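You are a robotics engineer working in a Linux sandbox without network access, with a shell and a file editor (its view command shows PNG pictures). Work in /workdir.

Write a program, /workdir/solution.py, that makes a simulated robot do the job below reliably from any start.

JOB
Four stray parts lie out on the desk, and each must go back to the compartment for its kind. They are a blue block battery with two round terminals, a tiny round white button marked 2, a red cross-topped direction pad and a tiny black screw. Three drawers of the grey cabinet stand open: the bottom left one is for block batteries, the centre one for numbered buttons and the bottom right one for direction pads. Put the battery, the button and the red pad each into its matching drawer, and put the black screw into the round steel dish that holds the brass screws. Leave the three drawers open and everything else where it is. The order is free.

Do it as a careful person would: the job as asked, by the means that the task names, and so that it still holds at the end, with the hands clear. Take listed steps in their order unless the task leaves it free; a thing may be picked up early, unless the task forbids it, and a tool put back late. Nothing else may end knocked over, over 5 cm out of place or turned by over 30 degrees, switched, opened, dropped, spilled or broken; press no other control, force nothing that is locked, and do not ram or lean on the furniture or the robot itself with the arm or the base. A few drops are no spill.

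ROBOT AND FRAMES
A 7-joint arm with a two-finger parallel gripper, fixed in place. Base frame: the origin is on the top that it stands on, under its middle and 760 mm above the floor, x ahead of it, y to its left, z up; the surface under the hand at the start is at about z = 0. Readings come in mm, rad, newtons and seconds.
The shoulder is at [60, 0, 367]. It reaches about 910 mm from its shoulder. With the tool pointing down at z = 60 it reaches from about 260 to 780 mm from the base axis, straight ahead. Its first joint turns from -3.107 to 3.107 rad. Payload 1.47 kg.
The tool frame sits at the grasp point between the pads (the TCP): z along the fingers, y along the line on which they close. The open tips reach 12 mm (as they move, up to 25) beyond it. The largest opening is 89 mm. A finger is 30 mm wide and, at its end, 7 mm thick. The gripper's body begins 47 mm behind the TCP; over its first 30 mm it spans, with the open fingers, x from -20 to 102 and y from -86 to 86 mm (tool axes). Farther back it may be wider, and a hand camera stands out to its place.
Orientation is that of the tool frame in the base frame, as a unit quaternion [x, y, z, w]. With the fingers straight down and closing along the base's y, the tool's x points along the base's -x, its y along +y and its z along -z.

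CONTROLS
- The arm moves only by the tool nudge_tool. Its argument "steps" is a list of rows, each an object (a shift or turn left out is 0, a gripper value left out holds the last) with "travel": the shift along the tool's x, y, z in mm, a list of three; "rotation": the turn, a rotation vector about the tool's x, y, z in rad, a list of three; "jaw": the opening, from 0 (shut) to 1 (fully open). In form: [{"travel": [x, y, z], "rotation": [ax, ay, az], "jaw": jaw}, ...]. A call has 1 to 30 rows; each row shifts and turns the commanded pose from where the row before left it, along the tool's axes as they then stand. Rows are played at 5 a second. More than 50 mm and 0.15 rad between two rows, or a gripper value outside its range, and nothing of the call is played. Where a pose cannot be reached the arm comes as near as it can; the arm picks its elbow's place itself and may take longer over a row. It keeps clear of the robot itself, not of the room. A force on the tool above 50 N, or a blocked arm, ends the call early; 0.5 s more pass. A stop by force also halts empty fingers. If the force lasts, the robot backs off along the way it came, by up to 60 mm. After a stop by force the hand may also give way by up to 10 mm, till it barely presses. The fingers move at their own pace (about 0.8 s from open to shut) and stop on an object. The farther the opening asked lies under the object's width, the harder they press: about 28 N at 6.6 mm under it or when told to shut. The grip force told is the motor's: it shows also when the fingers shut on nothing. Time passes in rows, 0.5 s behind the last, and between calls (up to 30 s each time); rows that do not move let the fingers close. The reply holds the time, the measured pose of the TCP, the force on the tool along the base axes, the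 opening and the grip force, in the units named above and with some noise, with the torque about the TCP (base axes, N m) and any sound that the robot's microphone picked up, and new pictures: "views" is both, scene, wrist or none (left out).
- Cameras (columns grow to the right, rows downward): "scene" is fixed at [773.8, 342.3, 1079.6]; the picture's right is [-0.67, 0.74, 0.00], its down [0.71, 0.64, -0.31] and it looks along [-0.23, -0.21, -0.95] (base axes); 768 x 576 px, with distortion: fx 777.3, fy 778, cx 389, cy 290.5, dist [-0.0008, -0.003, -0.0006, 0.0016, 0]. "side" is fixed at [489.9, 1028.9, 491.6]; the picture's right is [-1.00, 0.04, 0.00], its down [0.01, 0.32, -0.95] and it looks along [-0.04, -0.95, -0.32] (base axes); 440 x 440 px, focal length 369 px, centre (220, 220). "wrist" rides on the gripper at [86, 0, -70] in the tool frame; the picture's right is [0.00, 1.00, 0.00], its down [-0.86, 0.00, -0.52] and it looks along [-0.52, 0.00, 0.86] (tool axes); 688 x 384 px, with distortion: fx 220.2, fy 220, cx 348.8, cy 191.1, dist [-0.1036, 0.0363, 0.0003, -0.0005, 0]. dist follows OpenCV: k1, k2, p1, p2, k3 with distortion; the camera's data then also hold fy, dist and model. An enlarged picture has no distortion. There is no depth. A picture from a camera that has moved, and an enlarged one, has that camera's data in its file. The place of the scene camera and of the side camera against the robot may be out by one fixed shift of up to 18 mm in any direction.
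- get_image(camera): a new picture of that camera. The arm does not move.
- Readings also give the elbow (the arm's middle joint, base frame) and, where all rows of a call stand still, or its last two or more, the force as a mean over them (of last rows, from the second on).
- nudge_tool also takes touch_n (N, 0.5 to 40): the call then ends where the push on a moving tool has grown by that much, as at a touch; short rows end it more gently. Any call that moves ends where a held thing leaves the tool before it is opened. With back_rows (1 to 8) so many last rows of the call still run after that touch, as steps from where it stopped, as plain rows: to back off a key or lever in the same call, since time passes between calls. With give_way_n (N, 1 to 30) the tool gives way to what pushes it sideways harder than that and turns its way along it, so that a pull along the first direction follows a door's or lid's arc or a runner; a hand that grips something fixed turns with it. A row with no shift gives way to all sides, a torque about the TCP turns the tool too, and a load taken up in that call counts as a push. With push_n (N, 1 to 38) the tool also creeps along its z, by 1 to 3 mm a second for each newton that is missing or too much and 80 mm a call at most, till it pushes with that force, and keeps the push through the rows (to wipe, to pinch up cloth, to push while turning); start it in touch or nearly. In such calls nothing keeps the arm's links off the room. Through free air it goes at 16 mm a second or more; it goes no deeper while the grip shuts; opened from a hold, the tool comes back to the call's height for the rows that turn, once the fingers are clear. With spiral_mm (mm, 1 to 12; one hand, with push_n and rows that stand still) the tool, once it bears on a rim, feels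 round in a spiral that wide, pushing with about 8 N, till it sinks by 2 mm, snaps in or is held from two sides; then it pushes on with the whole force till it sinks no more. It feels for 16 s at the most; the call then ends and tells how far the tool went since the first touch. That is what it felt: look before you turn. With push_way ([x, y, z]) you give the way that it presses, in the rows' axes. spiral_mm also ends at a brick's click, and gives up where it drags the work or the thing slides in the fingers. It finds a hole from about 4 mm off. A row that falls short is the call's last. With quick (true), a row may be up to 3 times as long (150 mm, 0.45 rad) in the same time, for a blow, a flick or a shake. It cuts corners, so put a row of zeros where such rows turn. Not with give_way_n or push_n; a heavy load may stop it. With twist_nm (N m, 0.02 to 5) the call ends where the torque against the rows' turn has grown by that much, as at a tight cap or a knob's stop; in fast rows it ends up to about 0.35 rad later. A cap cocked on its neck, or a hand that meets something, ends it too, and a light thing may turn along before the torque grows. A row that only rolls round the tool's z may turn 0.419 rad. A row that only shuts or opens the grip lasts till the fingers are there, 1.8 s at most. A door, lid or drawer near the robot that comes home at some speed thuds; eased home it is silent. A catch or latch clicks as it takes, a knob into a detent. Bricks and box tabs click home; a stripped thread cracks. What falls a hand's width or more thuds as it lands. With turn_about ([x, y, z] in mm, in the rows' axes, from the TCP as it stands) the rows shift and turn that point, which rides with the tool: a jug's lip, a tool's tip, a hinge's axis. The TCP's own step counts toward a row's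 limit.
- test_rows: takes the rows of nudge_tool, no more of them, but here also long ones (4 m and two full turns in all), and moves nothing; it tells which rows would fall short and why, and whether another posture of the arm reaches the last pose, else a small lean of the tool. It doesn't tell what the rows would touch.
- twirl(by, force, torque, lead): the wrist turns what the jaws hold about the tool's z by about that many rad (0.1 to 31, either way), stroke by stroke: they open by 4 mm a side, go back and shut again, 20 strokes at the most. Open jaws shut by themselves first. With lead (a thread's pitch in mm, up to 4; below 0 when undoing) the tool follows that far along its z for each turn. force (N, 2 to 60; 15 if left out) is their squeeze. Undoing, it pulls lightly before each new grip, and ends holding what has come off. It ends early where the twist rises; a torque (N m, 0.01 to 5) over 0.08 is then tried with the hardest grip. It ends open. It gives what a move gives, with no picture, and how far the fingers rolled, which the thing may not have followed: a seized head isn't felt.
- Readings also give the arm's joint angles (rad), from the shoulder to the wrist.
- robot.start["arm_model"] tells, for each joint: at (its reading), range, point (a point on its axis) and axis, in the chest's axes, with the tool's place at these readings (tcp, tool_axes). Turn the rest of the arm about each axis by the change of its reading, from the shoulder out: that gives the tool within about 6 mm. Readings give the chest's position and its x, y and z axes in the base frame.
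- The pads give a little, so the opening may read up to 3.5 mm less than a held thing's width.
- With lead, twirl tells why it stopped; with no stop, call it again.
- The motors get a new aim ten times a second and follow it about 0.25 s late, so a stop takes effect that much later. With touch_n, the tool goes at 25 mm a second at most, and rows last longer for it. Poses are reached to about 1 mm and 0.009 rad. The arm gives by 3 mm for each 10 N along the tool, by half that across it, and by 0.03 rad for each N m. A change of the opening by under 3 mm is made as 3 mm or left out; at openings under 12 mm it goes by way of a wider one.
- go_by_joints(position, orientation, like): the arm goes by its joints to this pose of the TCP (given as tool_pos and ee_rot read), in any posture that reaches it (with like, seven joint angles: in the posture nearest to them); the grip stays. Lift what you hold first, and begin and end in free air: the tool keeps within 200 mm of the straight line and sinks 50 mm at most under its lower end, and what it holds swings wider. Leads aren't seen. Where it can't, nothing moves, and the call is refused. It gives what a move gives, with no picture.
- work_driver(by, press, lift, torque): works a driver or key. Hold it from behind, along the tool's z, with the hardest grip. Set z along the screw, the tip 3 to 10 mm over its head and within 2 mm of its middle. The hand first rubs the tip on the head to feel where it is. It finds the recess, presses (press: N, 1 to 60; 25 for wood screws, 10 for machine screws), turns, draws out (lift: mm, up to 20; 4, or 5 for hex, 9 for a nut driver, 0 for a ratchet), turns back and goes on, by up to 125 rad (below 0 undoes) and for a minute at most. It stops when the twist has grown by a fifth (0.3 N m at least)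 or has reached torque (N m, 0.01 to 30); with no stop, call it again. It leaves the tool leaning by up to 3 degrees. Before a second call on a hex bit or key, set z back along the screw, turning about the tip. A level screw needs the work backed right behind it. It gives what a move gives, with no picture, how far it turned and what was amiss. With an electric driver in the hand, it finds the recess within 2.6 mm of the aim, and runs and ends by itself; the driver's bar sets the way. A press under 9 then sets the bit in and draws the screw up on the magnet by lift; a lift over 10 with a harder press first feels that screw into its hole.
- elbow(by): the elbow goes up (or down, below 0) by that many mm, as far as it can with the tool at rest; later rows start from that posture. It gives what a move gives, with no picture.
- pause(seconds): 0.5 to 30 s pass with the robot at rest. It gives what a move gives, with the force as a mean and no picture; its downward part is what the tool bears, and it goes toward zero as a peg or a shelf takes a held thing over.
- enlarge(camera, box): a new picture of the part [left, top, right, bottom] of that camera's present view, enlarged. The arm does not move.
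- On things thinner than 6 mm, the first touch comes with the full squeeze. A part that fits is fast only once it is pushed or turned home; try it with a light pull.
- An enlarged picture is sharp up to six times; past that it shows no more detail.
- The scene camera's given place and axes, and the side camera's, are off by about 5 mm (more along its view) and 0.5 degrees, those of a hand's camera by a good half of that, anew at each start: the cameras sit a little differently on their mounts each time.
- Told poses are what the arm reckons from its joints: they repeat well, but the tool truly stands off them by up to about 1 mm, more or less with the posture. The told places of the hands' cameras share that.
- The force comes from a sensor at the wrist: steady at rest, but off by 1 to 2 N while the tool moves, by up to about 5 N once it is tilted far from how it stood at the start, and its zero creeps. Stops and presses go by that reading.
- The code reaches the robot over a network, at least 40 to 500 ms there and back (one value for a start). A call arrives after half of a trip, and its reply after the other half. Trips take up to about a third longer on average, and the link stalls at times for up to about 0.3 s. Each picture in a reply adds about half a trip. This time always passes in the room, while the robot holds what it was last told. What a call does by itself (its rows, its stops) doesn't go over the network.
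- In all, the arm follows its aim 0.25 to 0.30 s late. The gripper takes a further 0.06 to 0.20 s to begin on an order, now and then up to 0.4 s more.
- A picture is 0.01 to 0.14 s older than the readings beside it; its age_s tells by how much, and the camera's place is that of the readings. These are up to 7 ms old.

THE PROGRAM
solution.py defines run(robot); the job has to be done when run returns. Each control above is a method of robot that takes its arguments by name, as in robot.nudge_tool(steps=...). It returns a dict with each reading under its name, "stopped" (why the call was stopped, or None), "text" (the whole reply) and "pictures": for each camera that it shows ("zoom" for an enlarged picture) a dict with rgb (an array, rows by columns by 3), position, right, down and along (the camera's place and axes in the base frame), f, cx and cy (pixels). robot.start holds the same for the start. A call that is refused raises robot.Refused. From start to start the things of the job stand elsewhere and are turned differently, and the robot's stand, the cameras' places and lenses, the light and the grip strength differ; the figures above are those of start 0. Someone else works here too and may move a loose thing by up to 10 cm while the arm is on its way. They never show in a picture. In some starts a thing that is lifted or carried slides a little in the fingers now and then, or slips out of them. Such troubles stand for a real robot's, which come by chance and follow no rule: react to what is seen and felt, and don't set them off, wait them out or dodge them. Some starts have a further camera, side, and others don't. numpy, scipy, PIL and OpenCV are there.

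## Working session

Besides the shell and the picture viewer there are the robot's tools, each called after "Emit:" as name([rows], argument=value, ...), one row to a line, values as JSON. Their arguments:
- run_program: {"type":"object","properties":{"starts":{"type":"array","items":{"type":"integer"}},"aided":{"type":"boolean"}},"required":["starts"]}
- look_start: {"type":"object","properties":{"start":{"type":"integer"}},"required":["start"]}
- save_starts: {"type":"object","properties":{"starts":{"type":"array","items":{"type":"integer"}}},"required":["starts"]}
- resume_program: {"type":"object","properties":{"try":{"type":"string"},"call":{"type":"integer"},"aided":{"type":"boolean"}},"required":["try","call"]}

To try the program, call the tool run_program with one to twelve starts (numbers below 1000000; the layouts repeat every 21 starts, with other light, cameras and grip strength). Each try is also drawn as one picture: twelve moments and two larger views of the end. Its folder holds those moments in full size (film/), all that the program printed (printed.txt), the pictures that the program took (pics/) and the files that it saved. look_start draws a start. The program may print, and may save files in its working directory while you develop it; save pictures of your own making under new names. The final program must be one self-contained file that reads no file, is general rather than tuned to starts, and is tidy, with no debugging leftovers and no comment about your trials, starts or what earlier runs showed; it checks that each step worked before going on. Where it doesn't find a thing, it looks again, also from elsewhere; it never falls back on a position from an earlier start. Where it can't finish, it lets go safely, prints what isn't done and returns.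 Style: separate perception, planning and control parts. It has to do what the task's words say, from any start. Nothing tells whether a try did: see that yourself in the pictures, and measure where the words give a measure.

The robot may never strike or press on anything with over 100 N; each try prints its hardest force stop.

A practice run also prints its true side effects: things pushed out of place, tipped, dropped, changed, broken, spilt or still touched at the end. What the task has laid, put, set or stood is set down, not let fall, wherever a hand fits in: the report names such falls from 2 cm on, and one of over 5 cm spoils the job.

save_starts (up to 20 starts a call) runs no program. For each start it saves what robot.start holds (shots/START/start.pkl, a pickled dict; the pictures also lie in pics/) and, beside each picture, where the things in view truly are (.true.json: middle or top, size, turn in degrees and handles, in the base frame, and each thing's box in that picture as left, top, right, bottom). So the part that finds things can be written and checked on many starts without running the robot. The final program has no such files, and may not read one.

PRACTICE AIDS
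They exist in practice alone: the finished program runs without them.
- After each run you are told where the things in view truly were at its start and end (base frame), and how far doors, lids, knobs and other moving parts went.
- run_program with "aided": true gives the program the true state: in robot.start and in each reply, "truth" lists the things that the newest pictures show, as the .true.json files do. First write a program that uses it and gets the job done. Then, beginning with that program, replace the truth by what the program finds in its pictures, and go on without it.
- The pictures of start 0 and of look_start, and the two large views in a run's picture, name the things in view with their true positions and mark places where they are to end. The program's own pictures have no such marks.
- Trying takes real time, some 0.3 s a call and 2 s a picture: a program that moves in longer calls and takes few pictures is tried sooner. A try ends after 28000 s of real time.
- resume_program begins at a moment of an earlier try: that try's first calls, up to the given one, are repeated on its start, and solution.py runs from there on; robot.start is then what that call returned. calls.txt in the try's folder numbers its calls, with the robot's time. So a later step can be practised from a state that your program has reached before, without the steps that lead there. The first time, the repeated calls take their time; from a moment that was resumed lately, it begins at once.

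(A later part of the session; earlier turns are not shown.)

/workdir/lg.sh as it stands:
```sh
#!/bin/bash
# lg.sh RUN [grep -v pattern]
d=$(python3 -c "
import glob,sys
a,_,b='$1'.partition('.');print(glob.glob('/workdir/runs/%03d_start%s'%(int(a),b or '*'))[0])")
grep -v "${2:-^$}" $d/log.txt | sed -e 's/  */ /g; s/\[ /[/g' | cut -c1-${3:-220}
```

Emit:
run_program(starts=[2])

```text
start 2: the program ran to its end; ended at 479 s after 225 calls; force stops 0; side effects: none; picture: runs/011_start2/film.png
truly, at the start (base frame, mm): block battery middle [508.0, 274.0, 24.0], turned 33.0 degrees; bottom left spares cabinet drawer inside top [794.0, 198.0, 12.0], turned -135.0 degrees; face button middle [380.0, 235.0, 5.0], turned 30.0 degrees; middle middle spares cabinet drawer inside top [712.0, 116.0, 89.0], turned -135.0 degrees; red direction pad middle [466.0, 185.0, 4.0], turned 152.0 degrees; bottom right spares cabinet drawer inside top [630.0, 34.0, 12.0], turned -135.0 degrees; screw dish middle [320.0, 128.0, 12.0], turned 2.0 degrees; isopropyl alcohol spray trigger middle [482.0, -260.0, 180.0], turned to -0.0 degrees (shut 0.0, open 20.0); soda crystals tub middle [465.0, -281.0, 664.0], turned -135.0 degrees; isopropyl alcohol spray middle [504.0, -281.0, 112.0], turned -45.0 degrees; cell charger plug middle [642.0, -260.0, 140.0], turned -135.0 degrees; charge key middle [481.0, -150.0, 27.0], slid to -0.0 (shut 0.0, open 2.0); top right spares cabinet drawer middle [713.0, -50.0, 184.0], slid to 0.0 (shut 0.0, open 125.0); store key middle [500.0, -169.0, 27.0], slid to -0.0 (shut 0.0, open 2.0); cell charger middle [527.0, -145.0, 29.0], turned -135.0 degrees; pad tester plug middle [508.0, -395.0, 140.0], turned -135.0 degrees
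truly, at the end (base frame, mm): block battery middle [751.0, 204.0, 36.0], turned 48.0 degrees; bottom left spares cabinet drawer inside top [794.0, 198.0, 12.0], turned -135.0 degrees; face button middle [685.0, 127.0, 94.0], turned 179.0 degrees; middle middle spares cabinet drawer inside top [712.0, 116.0, 89.0], turned -135.0 degrees; red direction pad middle [607.0, 50.0, 16.0], turned 40.0 degrees; bottom right spares cabinet drawer inside top [630.0, 34.0, 12.0], turned -135.0 degrees; small screw middle [332.0, 122.0, 16.0], turned -119.0 degrees; screw dish middle [320.0, 128.0, 12.0], turned 2.0 degrees; brass screw middle [306.0, 139.0, 16.0], turned -15.0 degrees; brass screw middle [323.0, 142.0, 16.0], turned 82.0 degrees; brass screw middle [318.0, 117.0, 16.0], turned -65.0 degrees; brass screw middle [335.0, 116.0, 16.0], turned -175.0 degrees; white cell pack middle [441.0, 57.0, 5.0], turned -132.0 degrees; blue cell pack middle [473.0, 31.0, 5.0], turned -140.0 degrees; repair card middle [361.0, 460.0, 0.0], turned -135.0 degrees; black cell pack middle [506.0, 4.0, 5.0], turned -129.0 degrees
truly, parts that move: isopropyl alcohol spray trigger turns from 0 (shut) to 20 (open) degrees: -0 at the start, -0 to -0 on the way, -0 at the end; charge key slides from 0 (shut) to 2 (open) mm: -0 at the start, -0 to -0 on the way, -0 at the end; top right spares cabinet drawer slides from 0 (shut) to 125 (open) mm: 0 at the start, 0 to 0 on the way, 0 at the end; store key slides from 0 (shut) to 2 (open) mm: -0 at the start, -0 to -0 on the way, -0 at the end; left trigger turns from 0 (shut) to 18 (open) degrees: -0 at the start, -0 to -0 on the way, -0 at the end; left bumper button slides from 0 (shut) to 1 (open) mm: -0 at the start, -0 to -0 on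 the way, -0 at the end; bottom right spares cabinet drawer slides from 0 (shut) to 125 (open) mm: 120 at the start, 120 to 120 on the way, 120 at the end; middle middle spares cabinet drawer slides from 0 (shut) to 125 (open) mm: 120 at the start, 120 to 120 on the way, 120 at the end
battery: the part slipped out of the fingers
battery: put away
button: put away
pad: the part slipped out of the fingers
pad: the fingers closed to 0.0 mm instead of 25 mm
pad: put away
screw: put away
all four parts are put away
cpu 69
```

```bash
cd /workdir && wc -l src/*.py solution.py && grep -n "^def \|^class " src/*.py | awk -F: '{print $3}' | sort | uniq -d; ./lg.sh 11 'find_parts\|find_dishes' | head -150
```

```text
   249 src/a_models.py
   592 src/b_perception.py
   367 src/c_planning.py
   143 src/d_control.py
   483 src/e_job.py
    65 src/z_debug.py
  1899 solution.py
  3798 total
def run(robot)
 guess_cabinet [Cab([728. 104.] 135.00), 6.8087583] 0.4s
 #1 nudge 5 [356.9 -88.1 378.3] w 88.7 F [0.5 0.3 -0.1] q [-0.7 -0.6 0.3 2.4 0.2 1.3 2.7] 
 #2 go_by 0 [441.2 55.1 309.9] w 88.7 F [-0.6 -0.3 1. ] q [0.3 -0.6 -0.2 2.8 0.3 0.4 2.4] 
LOOK 0 find_cabinet f 205 eye [347. -4. 325.] [211. -0. -31.]
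 guess_cabinet [Cab([700. 110.] 135.00), 4.4683156] 0.5s
LOOK 1 find_cabinet f 360 eye [347. -4. 325.] [211. -0. -31.]
 guess_cabinet [Cab([704. 112.] 136.00), 5.0735807] 0.1s
 fit_cabinet [Cab([714.1 115. ] 135.03), 0.85] 0.1s
 measure_white [0.9 1. 1. ] 0.0s
 #6 nudge 29 [443.4 -86.2 287.8] w 88.7 F [0.4 -0.1 0.2] q [0.9 0.8 0.1 1. -0.4 1.5 2.2] 
LOOK 2 look_over f 412 eye [385. -68. 382.] [297. -0. 18.]
LOOK 3 look_at_fingers f 517 eye [385. -68. 382.] [297. -0. 18.]
 measure_mount_error [[2.3 1.1 -0.7], 1.00] 0.2s
 #10 nudge 10 [233. -85.5 288.1] w 88.7 F [0. -0.1 0.1] q [0.6 0.7 0.1 1.1 -0.4 1.4 1.8] 
LOOK 4 look_over f 417 eye [173. -66. 383.] [298. -0. 18.]
 #13 nudge 11 [224.9 154.3 286.3] w 88.7 F [0.3 0. 0.3] q [0.5 -0.1 0. 2.3 -0.4 1. 1.8] 
LOOK 5 look_over f 415 eye [165. 174. 381.] [298. 0. 18.]
 #16 nudge 12 [201.5 358.8 277. ] w 88.7 F [1.4 0. -0.8] q [0.3 -0.5 -0. 2.7 -0.4 1.3 2.3] 
LOOK 6 look_over f 368 eye [176. 403. 379.] [255. -0. 25.]
 #19 nudge 8 [362.2 357.8 276.8] w 88.7 F [1.3 0.1 -0.5] q [0.6 -0.6 0.3 2.7 -0. 1.4 2.6] 
 #20 nudge 15 [417. 359.3 293.6] w 88.7 F [0.5 -0.4 0.1] q [0.9 -0.6 0.4 2.6 -0.1 1.5 2.2] 
LOOK 7 look_over f 466 eye [375. 354. 400.] [299. -10. 32.]
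 #23 nudge 10 [452.9 159.1 289.9] w 88.7 F [0. -0.3 0.3] q [0.7 -0.1 0.4 2.3 -0.2 1.1 2.1] 
LOOK 8 look_over f 470 eye [388. 169. 383.] [308. 0. 17.]
 #26 nudge 26 [320.7 73. 221.5] w 88.7 F [0.5 0.1 -0.4] q [0.6 0.2 0.1 2.1 -0. 1. -0.1] 
 #27 nudge 26 [187.5 -15.8 156. ] w 88.7 F [-0.5 -0.9 0.3] q [0.6 0.6 0. 1.9 -0.8 0.7 -1.3] 
LOOK 9 survey f 449 eye [297. -1. 176.] [503. -1. -29.]
 fit_cabinet [Cab([712.3 114.2] 134.87), 0.77] 0.4s
 #30 nudge 26 [169.6 -76.3 169.1] w 88.7 F [0.3 0.3 -0.4] q [0.5 1. 0. 1. -0. 1.3 -0.3] 
 #31 nudge 26 [151.4 -135.2 182.3] w 88.7 F [-0.5 0.2 0.1] q [0.7 1. -0.4 1.1 0.2 1. 1.3] 
 #32 nudge 4 [101.1 -134.4 180.8] w 88.7 F [-0.6 -0.1 0. ] q [0.6 1. -0.4 1. 0.2 1. 1.3] 
LOOK 10 examine_drawer f 408 eye [27. -113. 266.] [307. 6. 10.]
 fit_cabinet [Cab([711.7 114.2] 134.86), 0.76] 0.3s
 #35 nudge 14 [333.2 48. 140.6] w 88.7 F [0.2 0.1 -0.1] q [1. 0.4 -0.3 2.1 0.1 0.6 1.3] 
LOOK 11 inspect f 452 eye [248. 38. 217.] [322. -1. 4.]
 plan_transfer [Rel(w 26 gtilt 0 gcost 0 at [32. -90. 61.] [-88. -4. 3.] fall 25 sink 4 cost 22), Route([[333, 48, 141], [266, 34, 171], [254, 34, 116]]), Route([[254, 34, 51], [254, 34, 83], [146, -88, 144], [46, -88, 1
 #38 nudge 1 [332.7 48. 140.5] w 41.5 F [-0.1 0.2 0.2] q [1. 0.4 -0.3 2.1 0.1 0.6 1.3] 
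 #39 nudge 7 [266.6 33.5 170.7] w 41.5 F [0. 0.3 -0.1] q [0.9 0.4 -0.4 2. 0.2 0.8 1.4] 
 #40 nudge 5 [253.9 33.4 116. ] w 41.5 F [0.1 0. -0.2] q [0.9 0.5 -0.4 2. 0.3 0.6 1.3] 
LOOK 12 still_there f 556 eye [167. 54. 188.] [302. 0. 0.]
 still_there [-1. 0.4 0. ] 0.3s
 #42 nudge 10 4.0 [255.3 34. 58.2] w 41.5 F [-0.3 -0.1 -0.3] q [0.9 0.7 -0.3 2. 0.4 0.5 1.3] 
 #43 nudge 8 2.5 [255.3 34.4 51.1] w 41.5 F [-0.2 0.5 0.1] q [0.8 0.7 -0.3 2. 0.4 0.5 1.3] 
 #44 nudge 1 [255.3 34.3 51.4] w 26.4 F [-0.1 0.6 0.2] q [0.8 0.7 -0.3 2. 0.4 0.5 1.3] 
 #45 nudge 5 [255.6 34.4 82.9] w 26.4 F [-0.4 0.3 -0.4] q [0.9 0.6 -0.3 2. 0.3 0.6 1.3] 
 #46 nudge 21 [208.4 -17.9 109.2] w 0.0 F [0. 0.2 0.2] q [0.7 0.7 -0.2 1.7 0.1 0.7 0.6] stopped in row 16: the held thing left the tool; the commanded pose is now the measured on 
PRINT battery: the part slipped out of the fingers
 #47 nudge 10 [328.4 -17. 124.8] w 0.0 F [-0.2 0.3 -0.1] q [0.9 0.6 -0.2 1.8 0.1 0.7 0.9] 
 #48 nudge 1 [328.2 -17. 124.6] w 88.7 F [-0.2 0.3 0. ] q [0.9 0.6 -0.2 1.8 0.1 0.7 0.9] 
 #50 nudge 13 [100.8 -135.7 180.3] w 88.7 F [-0.2 -0.1 0.8] q [0.6 1. -0.4 1. 0.2 1. 1.3] 
LOOK 13 has_arrived f 407 eye [27. -115. 265.] [307. 6. 10.]
 newcomer_area 98.44 0.1s
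 #53 nudge 8 [100.8 -97.9 190.3] w 88.7 F [-0.5 0.2 -0.1] q [0.6 1. -0.3 1. 0.1 1.2 1. ] 
LOOK 14 examine_drawer f 421 eye [23. -111. 273.] [322. -4. 8.]
 fit_cabinet [Cab([711.5 114.1] 134.83), 0.74] 0.4s
 #56 nudge 10 [264.7 -9.6 240. ] w 88.7 F [0.1 0. 0.7] q [1.2 0.4 -0.5 1.9 -0.2 0.8 1.4] 
LOOK 15 look_over f 421 eye [203. -16. 336.] [321. -0. 19.]
 #59 nudge 7 [294.6 10.3 138.5] w 88.7 F [-0.2 0.8 -0.1] q [0.9 0.5 -0.3 2. 0.2 0.7 1.1] 
LOOK 16 inspect f 462 eye [208. -2. 212.] [324. -0. 2.]
 plan_transfer [Rel(w 18 gtilt 5 gcost 1 at [38. -96. 64.] [-94. 3. 6.] fall 29 sink 3 cost 27), Route([[295, 10, 138], [213, 1, 117]]), Route([[215, -5, 52], [215, -5, 84], [195, -72, 84], [136, -112, 116], [98, -94, 14
 #62 nudge 1 [294.3 10.5 138.4] w 34.1 F [-0.1 0.2 0.3] q [0.9 0.5 -0.3 2. 0.2 0.7 1.1] 
 #63 nudge 23 [212.9 0.7 118. ] w 34.1 F [0. 0.5 0.6] q [0.4 0.6 0.1 1.9 -0. 0.6 -0.7] 
LOOK 17 still_there f 592 eye [243. -75. 196.] [428. -0. 5.]
 still_there [1.7 3.5 0. ] 0.3s
 #65 nudge 10 4.0 [216.3 -8.1 59.5] w 34.1 F [0.1 0.4 0.1] q [0.4 0.7 0.1 1.9 -0. 0.5 -0.7] 
 #66 nudge 8 2.5 [216.5 -8.2 52.2] w 34.1 F [-0.1 0.4 0.2] q [0.4 0.7 0.1 1.9 -0. 0.5 -0.7] 
 #67 nudge 1 [216.5 -8.1 52.1] w 17.7 F [-0.1 0.5 0.3] q [0.4 0.7 0.1 1.9 -0. 0.5 -0.7] 
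 #68 nudge 5 [216.8 -7.7 84. ] w 17.7 F [0.1 0.1 -0.4] q [0.4 0.7 0.1 1.9 -0. 0.5 -0.7] 
 #69 nudge 7 [196.6 -75.5 83.9] w 17.7 F [-0.5 0.5 -0.4] q [0.4 0.9 0.1 1.5 -0. 0.7 -0.7] 
 #70 nudge 8 [136.2 -115.9 116.4] w 17.7 F [-0.1 0.4 -0.3] q [0.4 1. 0.1 1.1 0. 0.9 -0.6] 
 #71 nudge 8 [98.5 -94.6 149.2] w 17.7 F [-0.7 0. -0.3] q [0.3 0.9 0. 1.2 0.1 1. -0.4] 
 #72 nudge 9 5.0 [48. -94.4 147.8] w 17.7 F [-0.2 0.1 -0.4] q [0.3 1.1 0. 1. 0.1 1.1 -0.5] 
 #73 nudge 10 5.0 [37.3 -94.5 94.7] w 17.7 F [-0.3 1.1 0. ] q [0.3 1.2 0. 0.9 0.1 1. -0.5] 
 #74 nudge 5 2.5 [35.7 -94.1 90.4] w 17.7 F [-0.3 0.2 -0.1] q [0.3 1.2 0. 0.9 0.1 1. -0.5] 
 #75 nudge 1 [35.8 -94.2 90.6] w 24.5 F [-0.3 0.3 0.2] q [0.3 1.2 0. 0.9 0.1 1. -0.5] 
 #76 nudge 3 [36.7 -94.8 93.3] w 24.5 F [0. 0.3 0.1] q [0.3 1.2 0. 0.9 0.1 1. -0.5] 
 #77 nudge 6 [48.3 -93.7 148.7] w 24.5 F [-0.1 0.2 0.4] q [0.3 1.1 0. 1. 0.1 1.1 -0.5] 
 #78 nudge 6 [98.4 -94.8 147.9] w 24.5 F [-0.5 0. 0.1] q [0.3 0.9 0. 1.2 0.1 1. -0.4] 
 #79 nudge 6 [153.2 -94.7 159.7] w 24.5 F [-0.3 0.5 -0.1] q [0.4 0.8 0. 1.3 0.1 0.9 -0.3] 
 #80 nudge 1 [152.9 -94.8 159.8] w 88.7 F [-0.4 0.4 -0.2] q [0.4 0.8 0. 1.3 0.1 0.9 -0.3] 
 #82 nudge 3 [153.2 -95.3 182.2] w 88.7 F [0. 0.2 0.5] q [0.4 0.8 0. 1.3 0.1 0.9 -0.3] 
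 #83 nudge 20 [100.6 -97.5 189.9] w 88.7 F [-0.2 0.2 -0.2] q [0.6 1. -0.3 1. 0.2 1.2 1. ] 
LOOK 18 has_arrived f 419 eye [22. -111. 273.] [322. -3. 8.]
 newcomer_area 2939.62 0.1s
PRINT battery: put away
 #86 nudge 7 [102.4 10.9 257.9] w 88.7 F [-0.1 0.3 0.1] q [0.7 0.5 -0.4 1.7 0.1 0.9 1. ] 
LOOK 19 examine_drawer f 410 eye [25. 3. 342.] [321. -0. 9.]
 fit_cabinet [Cab([711.8 114. ] 134.87), 0.78] 0.4s
 #89 nudge 16 [404.4 165.6 126.8] w 88.7 F [-0.4 0.1 0. ] q [1.1 0.1 -0.2 2.6 0.1 0.4 1.4] 
LOOK 20 inspect f 642 eye [314. 156. 197.] [322. -0. -1.]
 plan_transfer [Rel(w 10 gtilt 0 gcost 0 at [31. 10. 106.] [-19. 1. -2.] fall 12 sink 3 cost 8), Route([[404, 166, 127], [371, 153, 104], [316, 153, 92]]), Route([[316, 153, 27], [316, 153, 59], [305, 84, 59], [125, -1, 
 #92 nudge 1 [404. 165.4 126.9] w 26.4 F [-0.3 0.2 -0.1] q [1.1 0.1 -0.2 2.6 0.1 0.4 1.4] 
 #93 nudge 4 [371.6 152.8 103.9] w 26.4 F [-0.1 0.2 -0.2] q [1.1 0.2 -0.3 2.5 0.2 0.4 1.2] 
 #94 nudge 5 [316.1 152.8 92.9] w 26.4 F [0.1 0.4 -0.1] q [0.9 0.3 -0.3 2.5 0.2 0.4 1. ] 
LOOK 21 still_there f 1010 eye [227. 136. 164.] [327. 0. -0.]
 still_there [-0.6 -0. 0. ] 0.1s
 #96 nudge 10 4.0 [317.3 153.7 34.7] w 26.4 F [-0.1 0. -0.3] q [0.8 0.5 -0.1 2.5 0.3 0.2 1. ] 
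 #97 nudge 8 2.5 [316.6 152.4 28.3] w 26.4 F [0. 0.2 0.2] q [0.8 0.5 -0.1 2.5 0.3 0.2 0.9] 
 #98 nudge 1 [316.7 152.6 28.2] w 9.6 F [-0.1 0.2 0.3] q [0.8 0.5 -0.1 2.5 0.3 0.2 0.9] 
 #99 nudge 5 [316.1 152.7 60.3] w 9.6 F [0. 0.2 -0.2] q [0.9 0.4 -0.2 2.5 0.3 0.3 1. ] 
 #100 nudge 7 [305.3 83. 60.2] w 9.6 F [-0.2 0.2 -0.1] q [0.8 0.5 -0.2 2.2 0.3 0.4 1. ] 
 #101 nudge 28 [216. 41.3 127.9] w 9.6 F [0.1 0.5 0.1] q [0.4 0.5 0. 2. -0. 0.7 -0.2] 
 #102 nudge 28 [125.1 -0.3 195.8] w 9.6 F [0.2 0.3 0.2] q [0.2 0.6 0.2 1.6 -0.2 1. -1.5] 
 #103 nudge 17 5.0 [25.1 -1.9 195.9] w 9.6 F [0.3 0.2 0.2] q [0.1 0.8 0.2 1.3 -0.2 1.1 -1.7] 
 #104 nudge 3 5.0 [26.2 -0.8 184. ] w 9.6 F [0.2 0.7 0.1] q [0.1 0.8 0.2 1.3 -0.2 1.1 -1.7] 
 #105 nudge 10 5.0 [30.2 9.6 128.9] w 9.6 F [-0.1 0.3 -0.1] q [0.1 0.8 0.2 1.4 -0.2 0.9 -1.7] 
 #106 nudge 4 2.5 [31.1 9.1 126.8] w 9.6 F [0. 0.1 0.3] q [0.1 0.8 0.2 1.4 -0.2 0.9 -1.7] 
 #107 nudge 1 [31.1 9.1 126.9] w 16.4 F [-0.1 0.1 0.3] q [0.1 0.8 0.2 1.4 -0.2 0.9 -1.7] 
 #108 nudge 3 [31.1 9.3 129.1] w 16.4 F [0. 0.3 -0.3] q [0.1 0.8 0.2 1.4 -0.2 0.9 -1.7] 
 #109 nudge 6 [25.7 -0.8 184.2] w 16.4 F [0.1 -0.2 0. ] q [0.1 0.8 0.2 1.3 -0.2 1.1 -1.7] 
 #110 nudge 3 [23.9 0. 195.5] w 16.4 F [0.3 0.5 -0.2] q [0.1 0.8 0.2 1.3 -0.2 1.1 -1.7] 
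 #111 nudge 9 [124.9 -1.1 195.7] w 16.4 F [-0.2 -0.3 0.3] q [0.2 0.6 0.2 1.6 -0.2 1. -1.6] 
 #112 nudge 10 [245. -0.7 210.8] w 16.4 F [0.1 0. 0. ] q [0.3 0.5 0.3 1.8 -0.2 0.9 -1.4] 
 #113 nudge 1 [245.1 -0.8 210.9] w 88.7 F [0. 0.1 0. ] q [0.3 0.5 0.3 1.8 -0.2 0.9 -1.4] 
 #115 nudge 19 [173.7 5.4 233.4] w 88.7 F [-0.4 0.3 0.1] q [0.4 0.4 0.1 1.8 0. 0.9 -0.3] 
 #116 nudge 19 [102.1 10.4 258.6] w 88.7 F [-0.3 -0.1 0.3] q [0.5 0.4 -0.2 1.7 -0. 0.9 1. ] 
LOOK 22 has_arrived f 409 eye [25. 3. 342.] [322. -0. 9.]
 newcomer_area 829.12 0.1s
PRINT button: put away
 #119 nudge 8 [97.5 135.2 173.9] w 88.7 F [-0.8 0.3 0.4] q [0.5 0.2 -0.3 2.3 -0.2 0.4 1. ] 
LOOK 23 examine_drawer f 375 eye [27. 125. 264.] [326. 1. 14.]
 fit_cabinet [Cab([711.7 114.1] 134.91), 0.79] 0.5s
 #122 nudge 10 [300. 143.3 118.2] w 88.7 F [-0.4 -0.4 -0.2] q [0.7 0.2 -0.1 2.5 -0.1 0.4 1.2] 
LOOK 24 inspect f 502 eye [216. 128. 194.] [326. -0. 3.]
 plan_transfer [Rel(w 25 gtilt 0 gcost 0 at [23. 104. 35.] [-36. -12. 3.] fall 16 sink 5 cost 15), Route([[300, 143, 118], [275, 127, 103], [220, 127, 91]]), Route([[220, 127, 26], [220, 127, 58], [82, 124, 135], [32, 12
 #125 nudge 1 [300.3 143.4 118.7] w 41.2 F [-0.2 0. 0.3] q [0.7 0.2 -0.1 2.5 -0.1 0.4 1.2] 
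 #126 nudge 4 [275.3 127.4 103.2] w 41.2 F [0.1 0.4 0. ] q [0.7 0.3 -0.1 2.4 0.1 0.4 1.1] 
 #127 nudge 5 [219.9 127. 91.3] w 41.2 F [0. 0.2 0.1] q [0.6 0.4 -0.1 2.3 0.1 0.4 1. ] 
LOOK 25 still_there f 699 eye [131. 118. 162.] [322. 0. -0.]
 still_there [0.6 -0.2 0. ] 0.1s
 #129 nudge 10 4.0 [220. 126.9 33.3] w 41.2 F [0.2 0.1 0.3] q [0.5 0.6 -0.1 2.3 0.2 0.3 0.9] 
 #130 nudge 8 2.5 [219.9 127.5 26. ] w 41.2 F [-0.1 0. 0.3] q [0.5 0.6 -0.1 2.3 0.2 0.3 0.9] 
 #131 nudge 1 [219.9 127.5 26.1] w 23.9 F [-0.2 0. 0.7] q [0.5 0.6 -0.1 2.3 0.2 0.3 0.9] 
 #132 nudge 5 [219.7 127.1 58. ] w 0.0 F [0.1 0.1 0.2] q [0.6 0.5 -0.1 2.3 0.1 0.3 1. ] stopped in row 5: the held thing left the tool; the commanded pose is now the measured one 
PRINT pad: the part slipped out of the fingers
 #133 nudge 5 [219.9 127.1 102.8] w 0.0 F [-0.2 -0.1 0.2] q [0.6 0.4 -0.2 2.3 0.1 0.4 1. ] 
 #134 nudge 1 [219.6 127.1 102.4] w 88.7 F [-0.2 0.2 0.2] q [0.6 0.4 -0.2 2.3 0.1 0.4 1. ] 
 #136 nudge 8 [97.8 134.9 174.7] w 88.7 F [-0.5 0. 0.5] q [0.6 0.2 -0.4 2.3 -0.2 0.4 1. ] 
LOOK 26 has_arrived f 376 eye [28. 125. 265.] [326. 1. 14.]
 newcomer_area 39.94 0.0s
 #139 nudge 4 [95.1 138.7 175.8] w 88.7 F [-0.4 0.2 0.7] q [0.5 0.2 -0.3 2.3 -0.1 0.5 0.9] 
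LOOK 27 examine_drawer f 373 eye [24. 121. 264.] [330. 0. 12.]
 fit_cabinet [Cab([711.5 114. ] 134.93), 0.80] 0.4s
 #142 nudge 9 [269.7 120.6 236.4] w 88.7 F [0.1 0.1 0.4] q [0.9 0. -0.2 2.3 -0.4 0.9 1.9] 
LOOK 28 look_over f 403 eye [207. 132. 332.] [306. 0. 18.]
 #145 nudge 7 [267.9 127.3 122.6] w 88.7 F [-0.2 0.3 -0.1] q [0.7 0.3 -0.2 2.4 0. 0.5 1.4] 
LOOK 29 inspect f 524 eye [181. 142. 196.] [306. 0. 1.]
 plan_transfer [Rel(w 25 gtilt 0 gcost 0 at [23. 104. 36.] [-36. -13. 3.] fall 17 sink 5 cost 17), Route([[268, 127, 123], [240, 140, 103], [185, 140, 91]]), Route([[185, 140, 26], [197, 140, 81], [137, 109, 125], [37, 1
 #148 nudge 1 [267.9 127.4 122.7] w 40.9 F [-0.1 0.3 -0.1] q [0.7 0.3 -0.2 2.4 0. 0.5 1.4] 
 #149 nudge 4 [240.4 140.3 102.8] w 40.9 F [-0.2 0.5 -0.1] q [0.6 0.3 -0.1 2.4 0.1 0.4 1.2] 
```

```bash
cd /workdir && cat src/e_job.py
```

```text
# ======================================================================================================
# The job
# ======================================================================================================

# Patches of the desk to look over, as (x, y) in the cabinet's frame: where work goes on, then all around.
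NEAR_PATCHES = [(390, -70), (180, -70), (170, 170), (170, 410), (390, 410), (390, 170)]
FAR_PATCHES = [(380, 640), (150, 640), (0, 330), (280, 290), (280, 50), (540, 50), (290, -200), (60, -270)]
PATCH_HALF = (125.0, 140.0)
ATTEMPTS = 6


def square(centre, half, height=0.0):
    """Corners and middle of a level square, optionally also at a height above it."""
    offsets = np.r_[CORNER_SIGNS * [half, half, 0.5] + [0, 0, 0.5], [[0, 0, 0]]]
    return np.unique(centre + offsets * [1, 1, height], axis=0)


class Job:
    def __init__(self, robot):
        self.hand, self.arm = Hand(robot), ArmModel(robot.start)
        self.first_views = [View(picture) for picture in robot.start["pictures"].values()]
        self.cabinet = self.white = self.desk = None
        self.cabinet_views, self.calibrated = [], False
        self.sightings = {kind: [] for kind in PART_SIZE}
        self.dish_sightings = []
        self.last_seen = {}
        self.left = list(PART_SIZE)

    # ---- Getting about -------------------------------------------------------------------------------

    def room(self, target=None, without=(), hollow=None):
        """The room as it is known now; the part `target` and the discs `without` do not count as obstacles."""
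        others = [self.sightings[kind][0] for kind in self.left
                  if self.sightings[kind] and (target is None or kind != target.kind)]
        if target is not None:
            without = [*without, (target.centre, target.radius + 5 + target.size[2] / 6)]
        return Room(self.arm, self.cabinet, (self.desk.clutter(others, without),), hollow)

    def go_to_any(self, goals, room):
        """Go to the first of some stances that the arm can get to, and tell whether there was one."""
        for goal in goals[:5]:
            for route in islice(plan_routes(room, self.hand.stance, goal, self.hand.opening), 3):
                if self.hand.can_follow(route.stances):
                    self.hand.follow(route.stances)
                    return True
        return False

    def travel(self, goals, room):
        if self.hand.is_contorted:
            self.straighten()
        if not self.go_to_any(goals, room):
            self.straighten()
            if not self.go_to_any(goals, room):
                raise Trouble("no clear way leads there")

    def straighten(self):
        """Bring the arm into its plain posture. That swings the hand, so it is done high over the open desk."""
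        hand, shoulder = self.hand, self.arm.shoulder * [1, 1, 0]
        towards = self.cabinet.to_base([290, 0, 0]) - shoulder
        bearing = np.arctan2(towards[1], towards[0])
        home = np.r_[shoulder + 380 * heading(bearing) + 390 * UP, bearing, 0.0, 0.0]
        azimuths = (hand.stance[3], *(bearing + np.array([0.0, 1.3, -1.3])))
        if not self.go_to_any([np.r_[home[:3], azimuth, 0.0, 0.0] for azimuth in azimuths], self.room()):
            self.rise()
            hand.move(np.r_[hand.stance[:2], home[2], hand.stance[3:]])
        hand.jump(home, [bearing, -0.4, 0.0, 2.1, 0.0, 1.4, 0.0])

    def rise(self):
        """Get out of any tight place, to where the fingers may open."""
        ways, _ = escapes(self.room(), self.hand.stance, self.hand.opening, None, EMPTY_MARGINS + (22, 0, 0, 0))
        if len(ways):
            self.hand.follow(without_repeats(ways[0]), GENTLE)

    def face(self, bearing):
        """Look out in a direction from close by the robot, where nothing else can stand."""
        shoulder = self.arm.shoulder * [1, 1, 0]
        offset = self.hand.stance[:3] - shoulder
        present = np.arctan2(offset[1], offset[0])
        if self.hand.stance[2] > 340 and np.hypot(*offset[:2]) > 330:
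            self.hand.move(np.r_[shoulder + 310 * heading(present) + self.hand.stance[2] * UP, self.hand.stance[3:]])
        for angle in np.linspace(present, bearing, int(abs(bearing - present) / 1.0) + 2)[1:]:
            stance = np.r_[shoulder + 385 * heading(angle) + 310 * UP, angle + np.pi + 0.4, 0.0, -0.55]
            self.hand.jump(stance, [angle, -0.7, 0.0, 2.3, 0.0, 0.6, 2.7])

    # ---- Finding things ------------------------------------------------------------------------------

    def look(self, targets):
        view = self.hand.look(targets)
        self.desk.add(view)
        return view

    def look_at(self, targets, eye, leeway=40.0, hollow=None, frame=None):
        """Bring the camera to where it sees the targets from near `eye`, and take a picture of them or of `frame`."""
        room = self.room(hollow=hollow)
        self.travel(plan_looks(room, self.hand.lens, self.hand.stance, targets, eye, self.hand.opening, leeway), room)
        return self.look(targets if frame is None else frame)

    def find_cabinet(self):
        """Turn to where the first pictures suggest the cabinet is, and on round until it shows."""
        guess, _ = guess_cabinet(self.first_views, cell=6.0)
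        likely = np.arctan2(guess.origin[1], guess.origin[0])
        bearings = np.clip(wrap(likely + np.array([0.0, 0.9, -0.9, 1.8, -1.8, 2.7, -2.7, 0.45, -0.45])), -2.7, 2.7)
        for bearing in [bearings[0], *sorted(bearings[1:], key=abs)]:
            self.face(bearing)
            guess, _ = guess_cabinet([self.hand.look()], cell=5.0)
            view = self.hand.look(guess.to_base(box_corners(box((-45, 95), (-190, 190), (0, 200)))))
            guess, labels = guess_cabinet([view], guess.origin, 320.0, 2.0, guess.yaw + np.radians(np.arange(-9, 10)))
            cabinet, edges = fit_cabinet([view], guess, (9.0, 6.0, 4.0, 3.0))
            if labels > 3.0 and edges > 0.5:
                self.cabinet, self.white = cabinet, measure_white(view, cabinet)
                self.desk = DeskMap(cabinet, self.white)
                return
        raise Trouble("the cabinet was not found")

    def calibrate(self):
        """Measure how the camera sits on the hand, once its fingers show against a bright ground."""
        if not self.calibrated:
            error, share = measure_mount_error([self.hand.look_at_fingers()])
            if share > 0.8:
                self.hand.mount_error[:], self.calibrated = error, True

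    def refit_cabinet(self, view):
        cabinet, edges = fit_cabinet([*self.cabinet_views, view], self.cabinet)
        if edges < 0.35:
            raise Trouble("the open drawers do not show where they were expected")
        self.cabinet = cabinet
        self.cabinet_views = [*self.cabinet_views[-8:], view]

    def note_sightings(self, view, near):
        """Keep, the likeliest first, whatever in a picture may be one of the stray parts or the dish."""
        for kind in self.left:
            known = sorted(find_parts(view, kind, self.white, self.cabinet, near) + self.sightings[kind],
                           key=lambda part: -part.quality)
            self.sightings[kind] = [part for rank, part in enumerate(known)
                                    if all(np.linalg.norm(part.centre - other.centre) > 20 for other in known[:rank])]
        if "screw" in self.left:
            self.dish_sightings = sorted(find_dishes(view, self.cabinet, near, 450.0) + self.dish_sightings,
                                         key=lambda sighting: -sighting[0])

    def look_over(self, patch, height):
        corners = self.cabinet.to_base(np.r_[patch, 0.0] + np.unique(CORNER_SIGNS * [*PATCH_HALF, 0], axis=0))
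        middle = corners.mean(0)
        view = self.look_at(np.r_[corners, [middle]], middle + height * UP, 70.0)
        self.calibrate()
        self.note_sightings(view, middle)
        return view

    def front_view(self):
        """A low view of the drawers, which also shows the nook under the centre one."""
        targets = self.cabinet.to_base([(75, y, z) for y in (-175, 175) for z in (0, 80)]
                                       + [(75, 0, 155), (-20, 0, 0), (-20, 0, 45), (140, 0, 0)])
        return self.look_at(targets, self.cabinet.to_base([300, 0, 175]))

    def survey(self, patches, height):
        """Look over patches of the desk and into the nook, yielding each picture."""
        for patch in patches:
            try:
                if patch == "nook":
                    view = self.front_view()
                    self.note_sightings(view, self.cabinet.to_base([50, 0, 0]))
                else:
                    view = self.look_over(patch, height)
            except Trouble as trouble:
                print(f"could not look everywhere: {trouble}")
            else:
                yield view

    def searches(self, name):
        """Look for a thing in ever more places, giving the caller a turn before and after each picture."""
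        yield
        patches = NEAR_PATCHES + ["nook"] + FAR_PATCHES
        if name in self.last_seen:
            x, y, _ = self.cabinet.to_local(self.last_seen[name])
            patches[:6] = sorted(NEAR_PATCHES, key=lambda patch: np.hypot(patch[0] - x, patch[1] - y))
            patches[:0] = [(max(x, 150), y)] + ["nook"] * bool(x < 220 and abs(y) < 200)
        yield from self.survey(patches, 330.0)

    def best_match(self, view, expected, place, least_quality=0.5):
        """The likeliest part of the expected kind in a picture; what lies in the dish is not a stray."""
        for part in find_parts(view, expected.kind, self.white, self.cabinet, expected.centre):
            in_dish = place.name == "dish" and np.linalg.norm((part.centre - place.centre)[:2]) < DISH_RADIUS
            if part.quality > least_quality and not in_dish:
                return part
        return None

    def inspect(self, sighting, place):
        """Look closely at a sighting, or around it if nothing lies there; gives the part or None."""
        for _ in range(2):
            foot, eye = sighting.centre * [1, 1, 0], sighting.centre + 190 * UP
            if self.cabinet.overhangs(foot):
                eye = self.cabinet.to_base([230, self.cabinet.to_local(foot)[1] / 2, 150])
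            frame = square(foot, 25 + 1.5 * sighting.radius, sighting.size[2])
            view = self.look_at(square(foot, sighting.radius, sighting.size[2]), eye, frame=frame)
            found = self.best_match(view, sighting, place)
            if found is not None:
                return found
            sighting = self.best_match(self.look(square(foot, 125.0)), sighting, place, 0.6)
            if sighting is None:
                break
        return None

    def locate(self, kind, place):
        """The stray part of a kind, freshly measured from close by."""
        refuted = []
        for _ in self.searches(kind):
            while self.sightings[kind]:
                sighting = self.sightings[kind][0]
                if all(np.linalg.norm(sighting.centre - spot) > 12 for spot in refuted):
                    refuted.append(sighting.centre)
                    self.last_seen.setdefault(kind, sighting.centre)
                    try:
                        part = self.inspect(sighting, place)
                    except Trouble as trouble:
                        print(f"could not look everywhere: {trouble}")
                        part = None
                    if part is not None:
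                        self.sightings[kind][0], self.last_seen[kind] = part, part.centre
                        return part
                self.sightings[kind].pop(0)
        raise Trouble("it was not found")

    def examine_drawer(self, kind):
        """Look into a part's drawer; gives it as a place."""
        drawer = DRAWER_OF[kind]
        low, high = self.cabinet.inside(drawer)
        corners = box_corners(np.array([low + [20, 8, 0], high - [8, 8, 0]]))
        targets = self.cabinet.to_base(corners[corners[:, 2] < low[2] + 1])
        eye = self.cabinet.to_base([30, (low[1] + high[1]) / 2, low[2] + 250])
        frame = self.cabinet.to_base(box_corners(np.array([low - [0, 12, 0], high + [26, 12, 0]])))
        view = self.look_at(targets, eye, hollow=drawer, frame=frame)
        self.refit_cabinet(view)
        return drawer_place(view, self.cabinet, kind, self.hand.stance, frame)

    def inspect_dish(self, guess):
        """Look closely at what may be the dish with the brass screws, or around it; gives it as a place or None."""
        for _ in range(2):
            frame = square(guess, DISH_RADIUS + 22)
            view = self.look_at(square(guess, DISH_FLOOR_RADIUS), guess + 210 * UP, frame=frame)
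            for quality, centre in find_dishes(view, self.cabinet, guess, 100.0):
                if quality > 0.5 and np.linalg.norm(centre - guess) < 20 and brass_area(view, self.white, centre) > 12:
                    self.dish_sightings.insert(0, (np.inf, centre))
                    return dish_place(view, centre, self.hand.stance, frame)
            nearby = find_dishes(self.look(square(guess, 160.0)), self.cabinet, guess, 220.0)
            if not nearby:
                break
            guess = nearby[0][1]
        return None

    def examine_dish(self):
        """Find the dish and look into it; gives it as a place."""
        refuted = []
        for _ in self.searches("dish"):
            while self.dish_sightings:
                _, guess = self.dish_sightings.pop(0)
                if all(np.linalg.norm(guess - spot) > 25 for spot in refuted):
                    refuted.append(guess)
                    self.last_seen.setdefault("dish", guess)
                    try:
                        place = self.inspect_dish(guess)
                    except Trouble as trouble:
                        print(f"could not look everywhere: {trouble}")
                        place = None
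                    if place is not None:
                        return place
        raise Trouble("the dish was not found")

    # ---- Handling parts ------------------------------------------------------------------------------

    def plan_transfer(self, part, place):
        """A release, the route to hover over its grasp and the route that carries the part; None if out of reach."""
        if self.hand.is_contorted:
            self.straighten()
        grasps = plan_grasps(self.room(part), part, self.hand.stance)
        room = self.room()
        loaded = self.room(part, [(place.centre, DISH_RADIUS + 12)] if place.name == "dish" else [], place.drawer)
        loaded = replace(loaded, clutter=(*loaded.clutter, place.contents))
        for release in plan_releases(room, place, grasps)[:8]:
            grasp = release.grasp
            carries = list(islice(plan_routes(loaded, grasp.stance, release.stance, grasp.release_opening, grasp.load), 2))
            approaches = plan_routes(room, self.hand.stance, grasp.hover, grasp.opening) if carries else []
            for approach, carry in product(islice(approaches, 2), carries):
                if self.hand.can_follow(approach.stances, carry.stances):
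                    return release, approach, carry
        return None

    def still_there(self, part, place):
        """From the hover: the shift of the part since it was measured, or None if it has been moved."""
        view = self.look(square(part.centre * [1, 1, 0], 18 + 1.5 * part.radius, part.size[2]))
        seen = self.best_match(view, part, place, 0.3)
        if view.sees(part.corners(), self.cabinet).mean() < 0.6:
            return np.zeros(3)
        if seen is None:
            return None
        self.sightings[part.kind][0] = seen
        turned = 0.0 if part.is_round else abs(wrap(2 * (seen.yaw - part.yaw))) / 2
        shift = seen.centre - part.centre
        return shift if np.linalg.norm(shift) < 5.0 and turned < 0.25 and seen.size == part.size else None

    def close_in(self, grasp, shift):
        """From the hover, feel the way down to a part and grip it; a screw is taken with the tips on the desk."""
        hand, on_desk = self.hand, TIP_HEIGHT[grasp.part.kind] == 0
        goal = hand.aligned(shifted(grasp.stance, shift))[0]
        hover, along = hand.stance, attitude(goal)[:, 2]
        try:
            if hand.move(shifted(goal, -7 * along), CAUTIOUS, touch=4.0):
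                raise Trouble("the fingers met something on the way down")
            touched = hand.move(shifted(goal, 3.0 * on_desk * along), CREEPING, touch=2.5)
            if (touched and hand.stance[2] > goal[2] + 2.5) or (on_desk and not touched):
                raise Trouble("the fingers did not get down beside it")
            hand.grip(grasp.width)
        except Trouble:
            if hand.grip_force > 5:
                hand.open(grasp.opening)
            hand.move(hover, GENTLE)
            raise

    def carry(self, release, route, place):
        """Take the held part along a route and set it down; if that fails, bring it back to where it lay."""
        hand, grasp = self.hand, release.grasp
        way_out, way_in = np.split(hand.aligned(route.stances), [len(route.way_out)])
        way_out[:, :3] += hand.stance[:3] - way_out[0, :3]
        trail = [hand.stance]
        try:
            for goal in (*way_out[1:], way_in[0]):
                hand.move(goal, GENTLE)
                trail.append(goal)
            if place.name == "dish" and not self.dish_in_place(place):
                raise Trouble("the dish has been moved")
            for goal in way_in[1:]:
                if hand.move(goal, CAUTIOUS, touch=5.0):
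                    if np.linalg.norm(hand.stance[:3] - way_in[-1, :3]) + release.fall > LONGEST_FALL + 4:
                        raise Trouble("the hand met something on the way in")
                    break
                trail.append(goal)
            else:
                hand.move(shifted(way_in[-1], -release.sink * UP), CREEPING, touch=2.5)
        except Dropped:
            raise
        except Trouble:
            for goal in trail[:0:-1]:
                hand.move(goal, GENTLE)
            self.set_back(grasp, trail[0])
            raise
        hand.open(grasp.release_opening)
        for goal in way_in[::-1]:
            hand.move(goal, GENTLE)

    def set_back(self, grasp, stance):
        self.hand.move(shifted(stance, 8 * UP), GENTLE)
        self.hand.move(shifted(stance, -2 * UP), CREEPING, touch=2.5)
        self.hand.open(grasp.opening)
        self.hand.move(shifted(stance, -HOVER * attitude(stance)[:, 2]), GENTLE)

    def dish_in_place(self, place):
        dishes = find_dishes(self.look(square(place.centre, DISH_RADIUS + 22)), self.cabinet, place.centre, 100.0)
        return bool(dishes) and np.linalg.norm((dishes[0][1] - place.centre)[:2]) < 10

    def transfer(self, kind, place):
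        """Find a part and take it to a place; tells whether a way was found to do so."""
        for _ in range(4):
            part = self.locate(kind, place)
            plan = self.plan_transfer(part, place)
            if plan is None:
                return False
            release, approach, route = plan
            self.hand.open(release.grasp.opening)
            self.hand.follow(approach.stances)
            shift = self.still_there(part, place)
            if shift is not None:
                break
            self.free_hand()
        else:
            raise Trouble("it never lay where it had just been seen")
        self.close_in(release.grasp, shift)
        self.desk.forget(part)
        try:
            self.carry(release, route, place)
        except Dropped as trouble:
            print(f"{kind}: {trouble}")
        centre = release.grasp.load.posed(self.hand.stance)[0]
        self.last_seen[kind], self.sightings[kind] = centre, []
        if place.name == "desk":
            self.sightings[kind] = [replace(part, centre=np.r_[centre[:2], part.centre[2]])]
        self.free_hand()
        return True

    def free_hand(self):
        """Lower whatever is still held until it touches, get out into the open and spread the fingers."""
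        hand = self.hand
        if hand.held_width is not None:
            opening, hand.held_width = hand.opening + 8, None
            hand.move(np.r_[hand.stance[:2], 20.0, hand.stance[3:]], CAUTIOUS, touch=3.0)
            hand.open(opening)
        if hand.opening < MAX_OPENING - 5:
            self.rise()
            hand.open(MAX_OPENING)

    def has_arrived(self, kind, place):
        """Look into a place again from the same stance, for something that was not there before."""
        self.travel([place.snapshot.stance], self.room(hollow=place.drawer))
        area = newcomer_area(place, self.look(place.snapshot.frame))
        return area > 0.25 * PART_SIZE[kind][0] * PART_SIZE[kind][1]

    # ---- A part under the centre drawer --------------------------------------------------------------

    def slide_drawer(self, pushed_in):
        """Slide the centre drawer by its handle until it is pushed in so far, and look where it ended."""
        hand, outward, travel = self.hand, self.cabinet.outward, pushed_in - self.cabinet.pushed_in
        self.free_hand()
        grips = plan_handle_grips(self.room(), travel)
        self.travel([shifted(grip, 45 * outward) for grip in grips], self.room())
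        try:
            hand.move(shifted(hand.stance, -45 * outward), CAUTIOUS, touch=3.0)
            hand.grip(2 * HANDLE_HALF, give_way_n=4.0)
            hand.move(shifted(hand.stance, -travel * outward), CAUTIOUS, give_way_n=6.0)
        except Trouble as trouble:
            print(f"centre drawer: {trouble}")
        hand.open(MAX_OPENING)
        hand.move(shifted(hand.stance, 45 * outward), GENTLE)
        self.cabinet.pushed_in = min(self.cabinet.pushed_in, pushed_in)
        self.cabinet.pushed_in = measure_push(self.front_view(), self.cabinet)
        if abs(self.cabinet.pushed_in) < 6:
            self.cabinet.pushed_in = 0.0

    def reopen_drawer(self):
        for _ in range(3):
            if self.cabinet.pushed_in > 0:
                self.slide_drawer(0.0)

    def bring_into_the_open(self, kind):
        """Move a part that is hard to get at onto the bare desk, sliding the centre drawer aside if need be."""
        part = self.sightings[kind][0]
        place = open_place(self.room(part).clutter[0], self.cabinet)
        if not self.cabinet.overhangs(part.centre):
            self.transfer(kind, place)
            return
        try:
            depth = DRAWER_FRONT + HANDLE_DEPTH - self.cabinet.to_local(part.centre)[0]
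            for pushed_in in sorted({min(depth + 45.0, 108.0), 108.0}):
                self.slide_drawer(pushed_in)
                if self.transfer(kind, place):
                    return
        finally:
            self.reopen_drawer()

    # ---- The whole job -------------------------------------------------------------------------------

    def put_away(self, kind):
        """One attempt at a part; tells whether it now lies in its place."""
        self.free_hand()
        self.reopen_drawer()
        place = self.examine_drawer(kind) if kind in DRAWER_OF else self.examine_dish()
        if not self.transfer(kind, place):
            print(f"{kind}: it cannot be carried straight from where it lies")
            self.bring_into_the_open(kind)
            return False
        return self.has_arrived(kind, place)

    def do(self):
        self.find_cabinet()
        *self.cabinet_views, last_view = self.survey(NEAR_PATCHES + ["nook"], 380.0)
        self.refit_cabinet(last_view)
        for kind in list(self.left):
            for _ in range(ATTEMPTS):
                try:
                    if self.put_away(kind):
                        self.left.remove(kind)
                        print(f"{kind}: put away")
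                        break
                except Trouble as trouble:
                    print(f"{kind}: {trouble}")
        self.free_hand()
        self.reopen_drawer()


def run(robot):
    job = Job(robot)
    try:
        job.do()
    except Trouble as trouble:
        print(f"stopped: {trouble}")
    undone = job.left + ["centre drawer is not fully open"] * bool(job.cabinet and job.cabinet.pushed_in > 0)
    print("not done: " + ", ".join(undone) if undone else "all four parts are put away")
```

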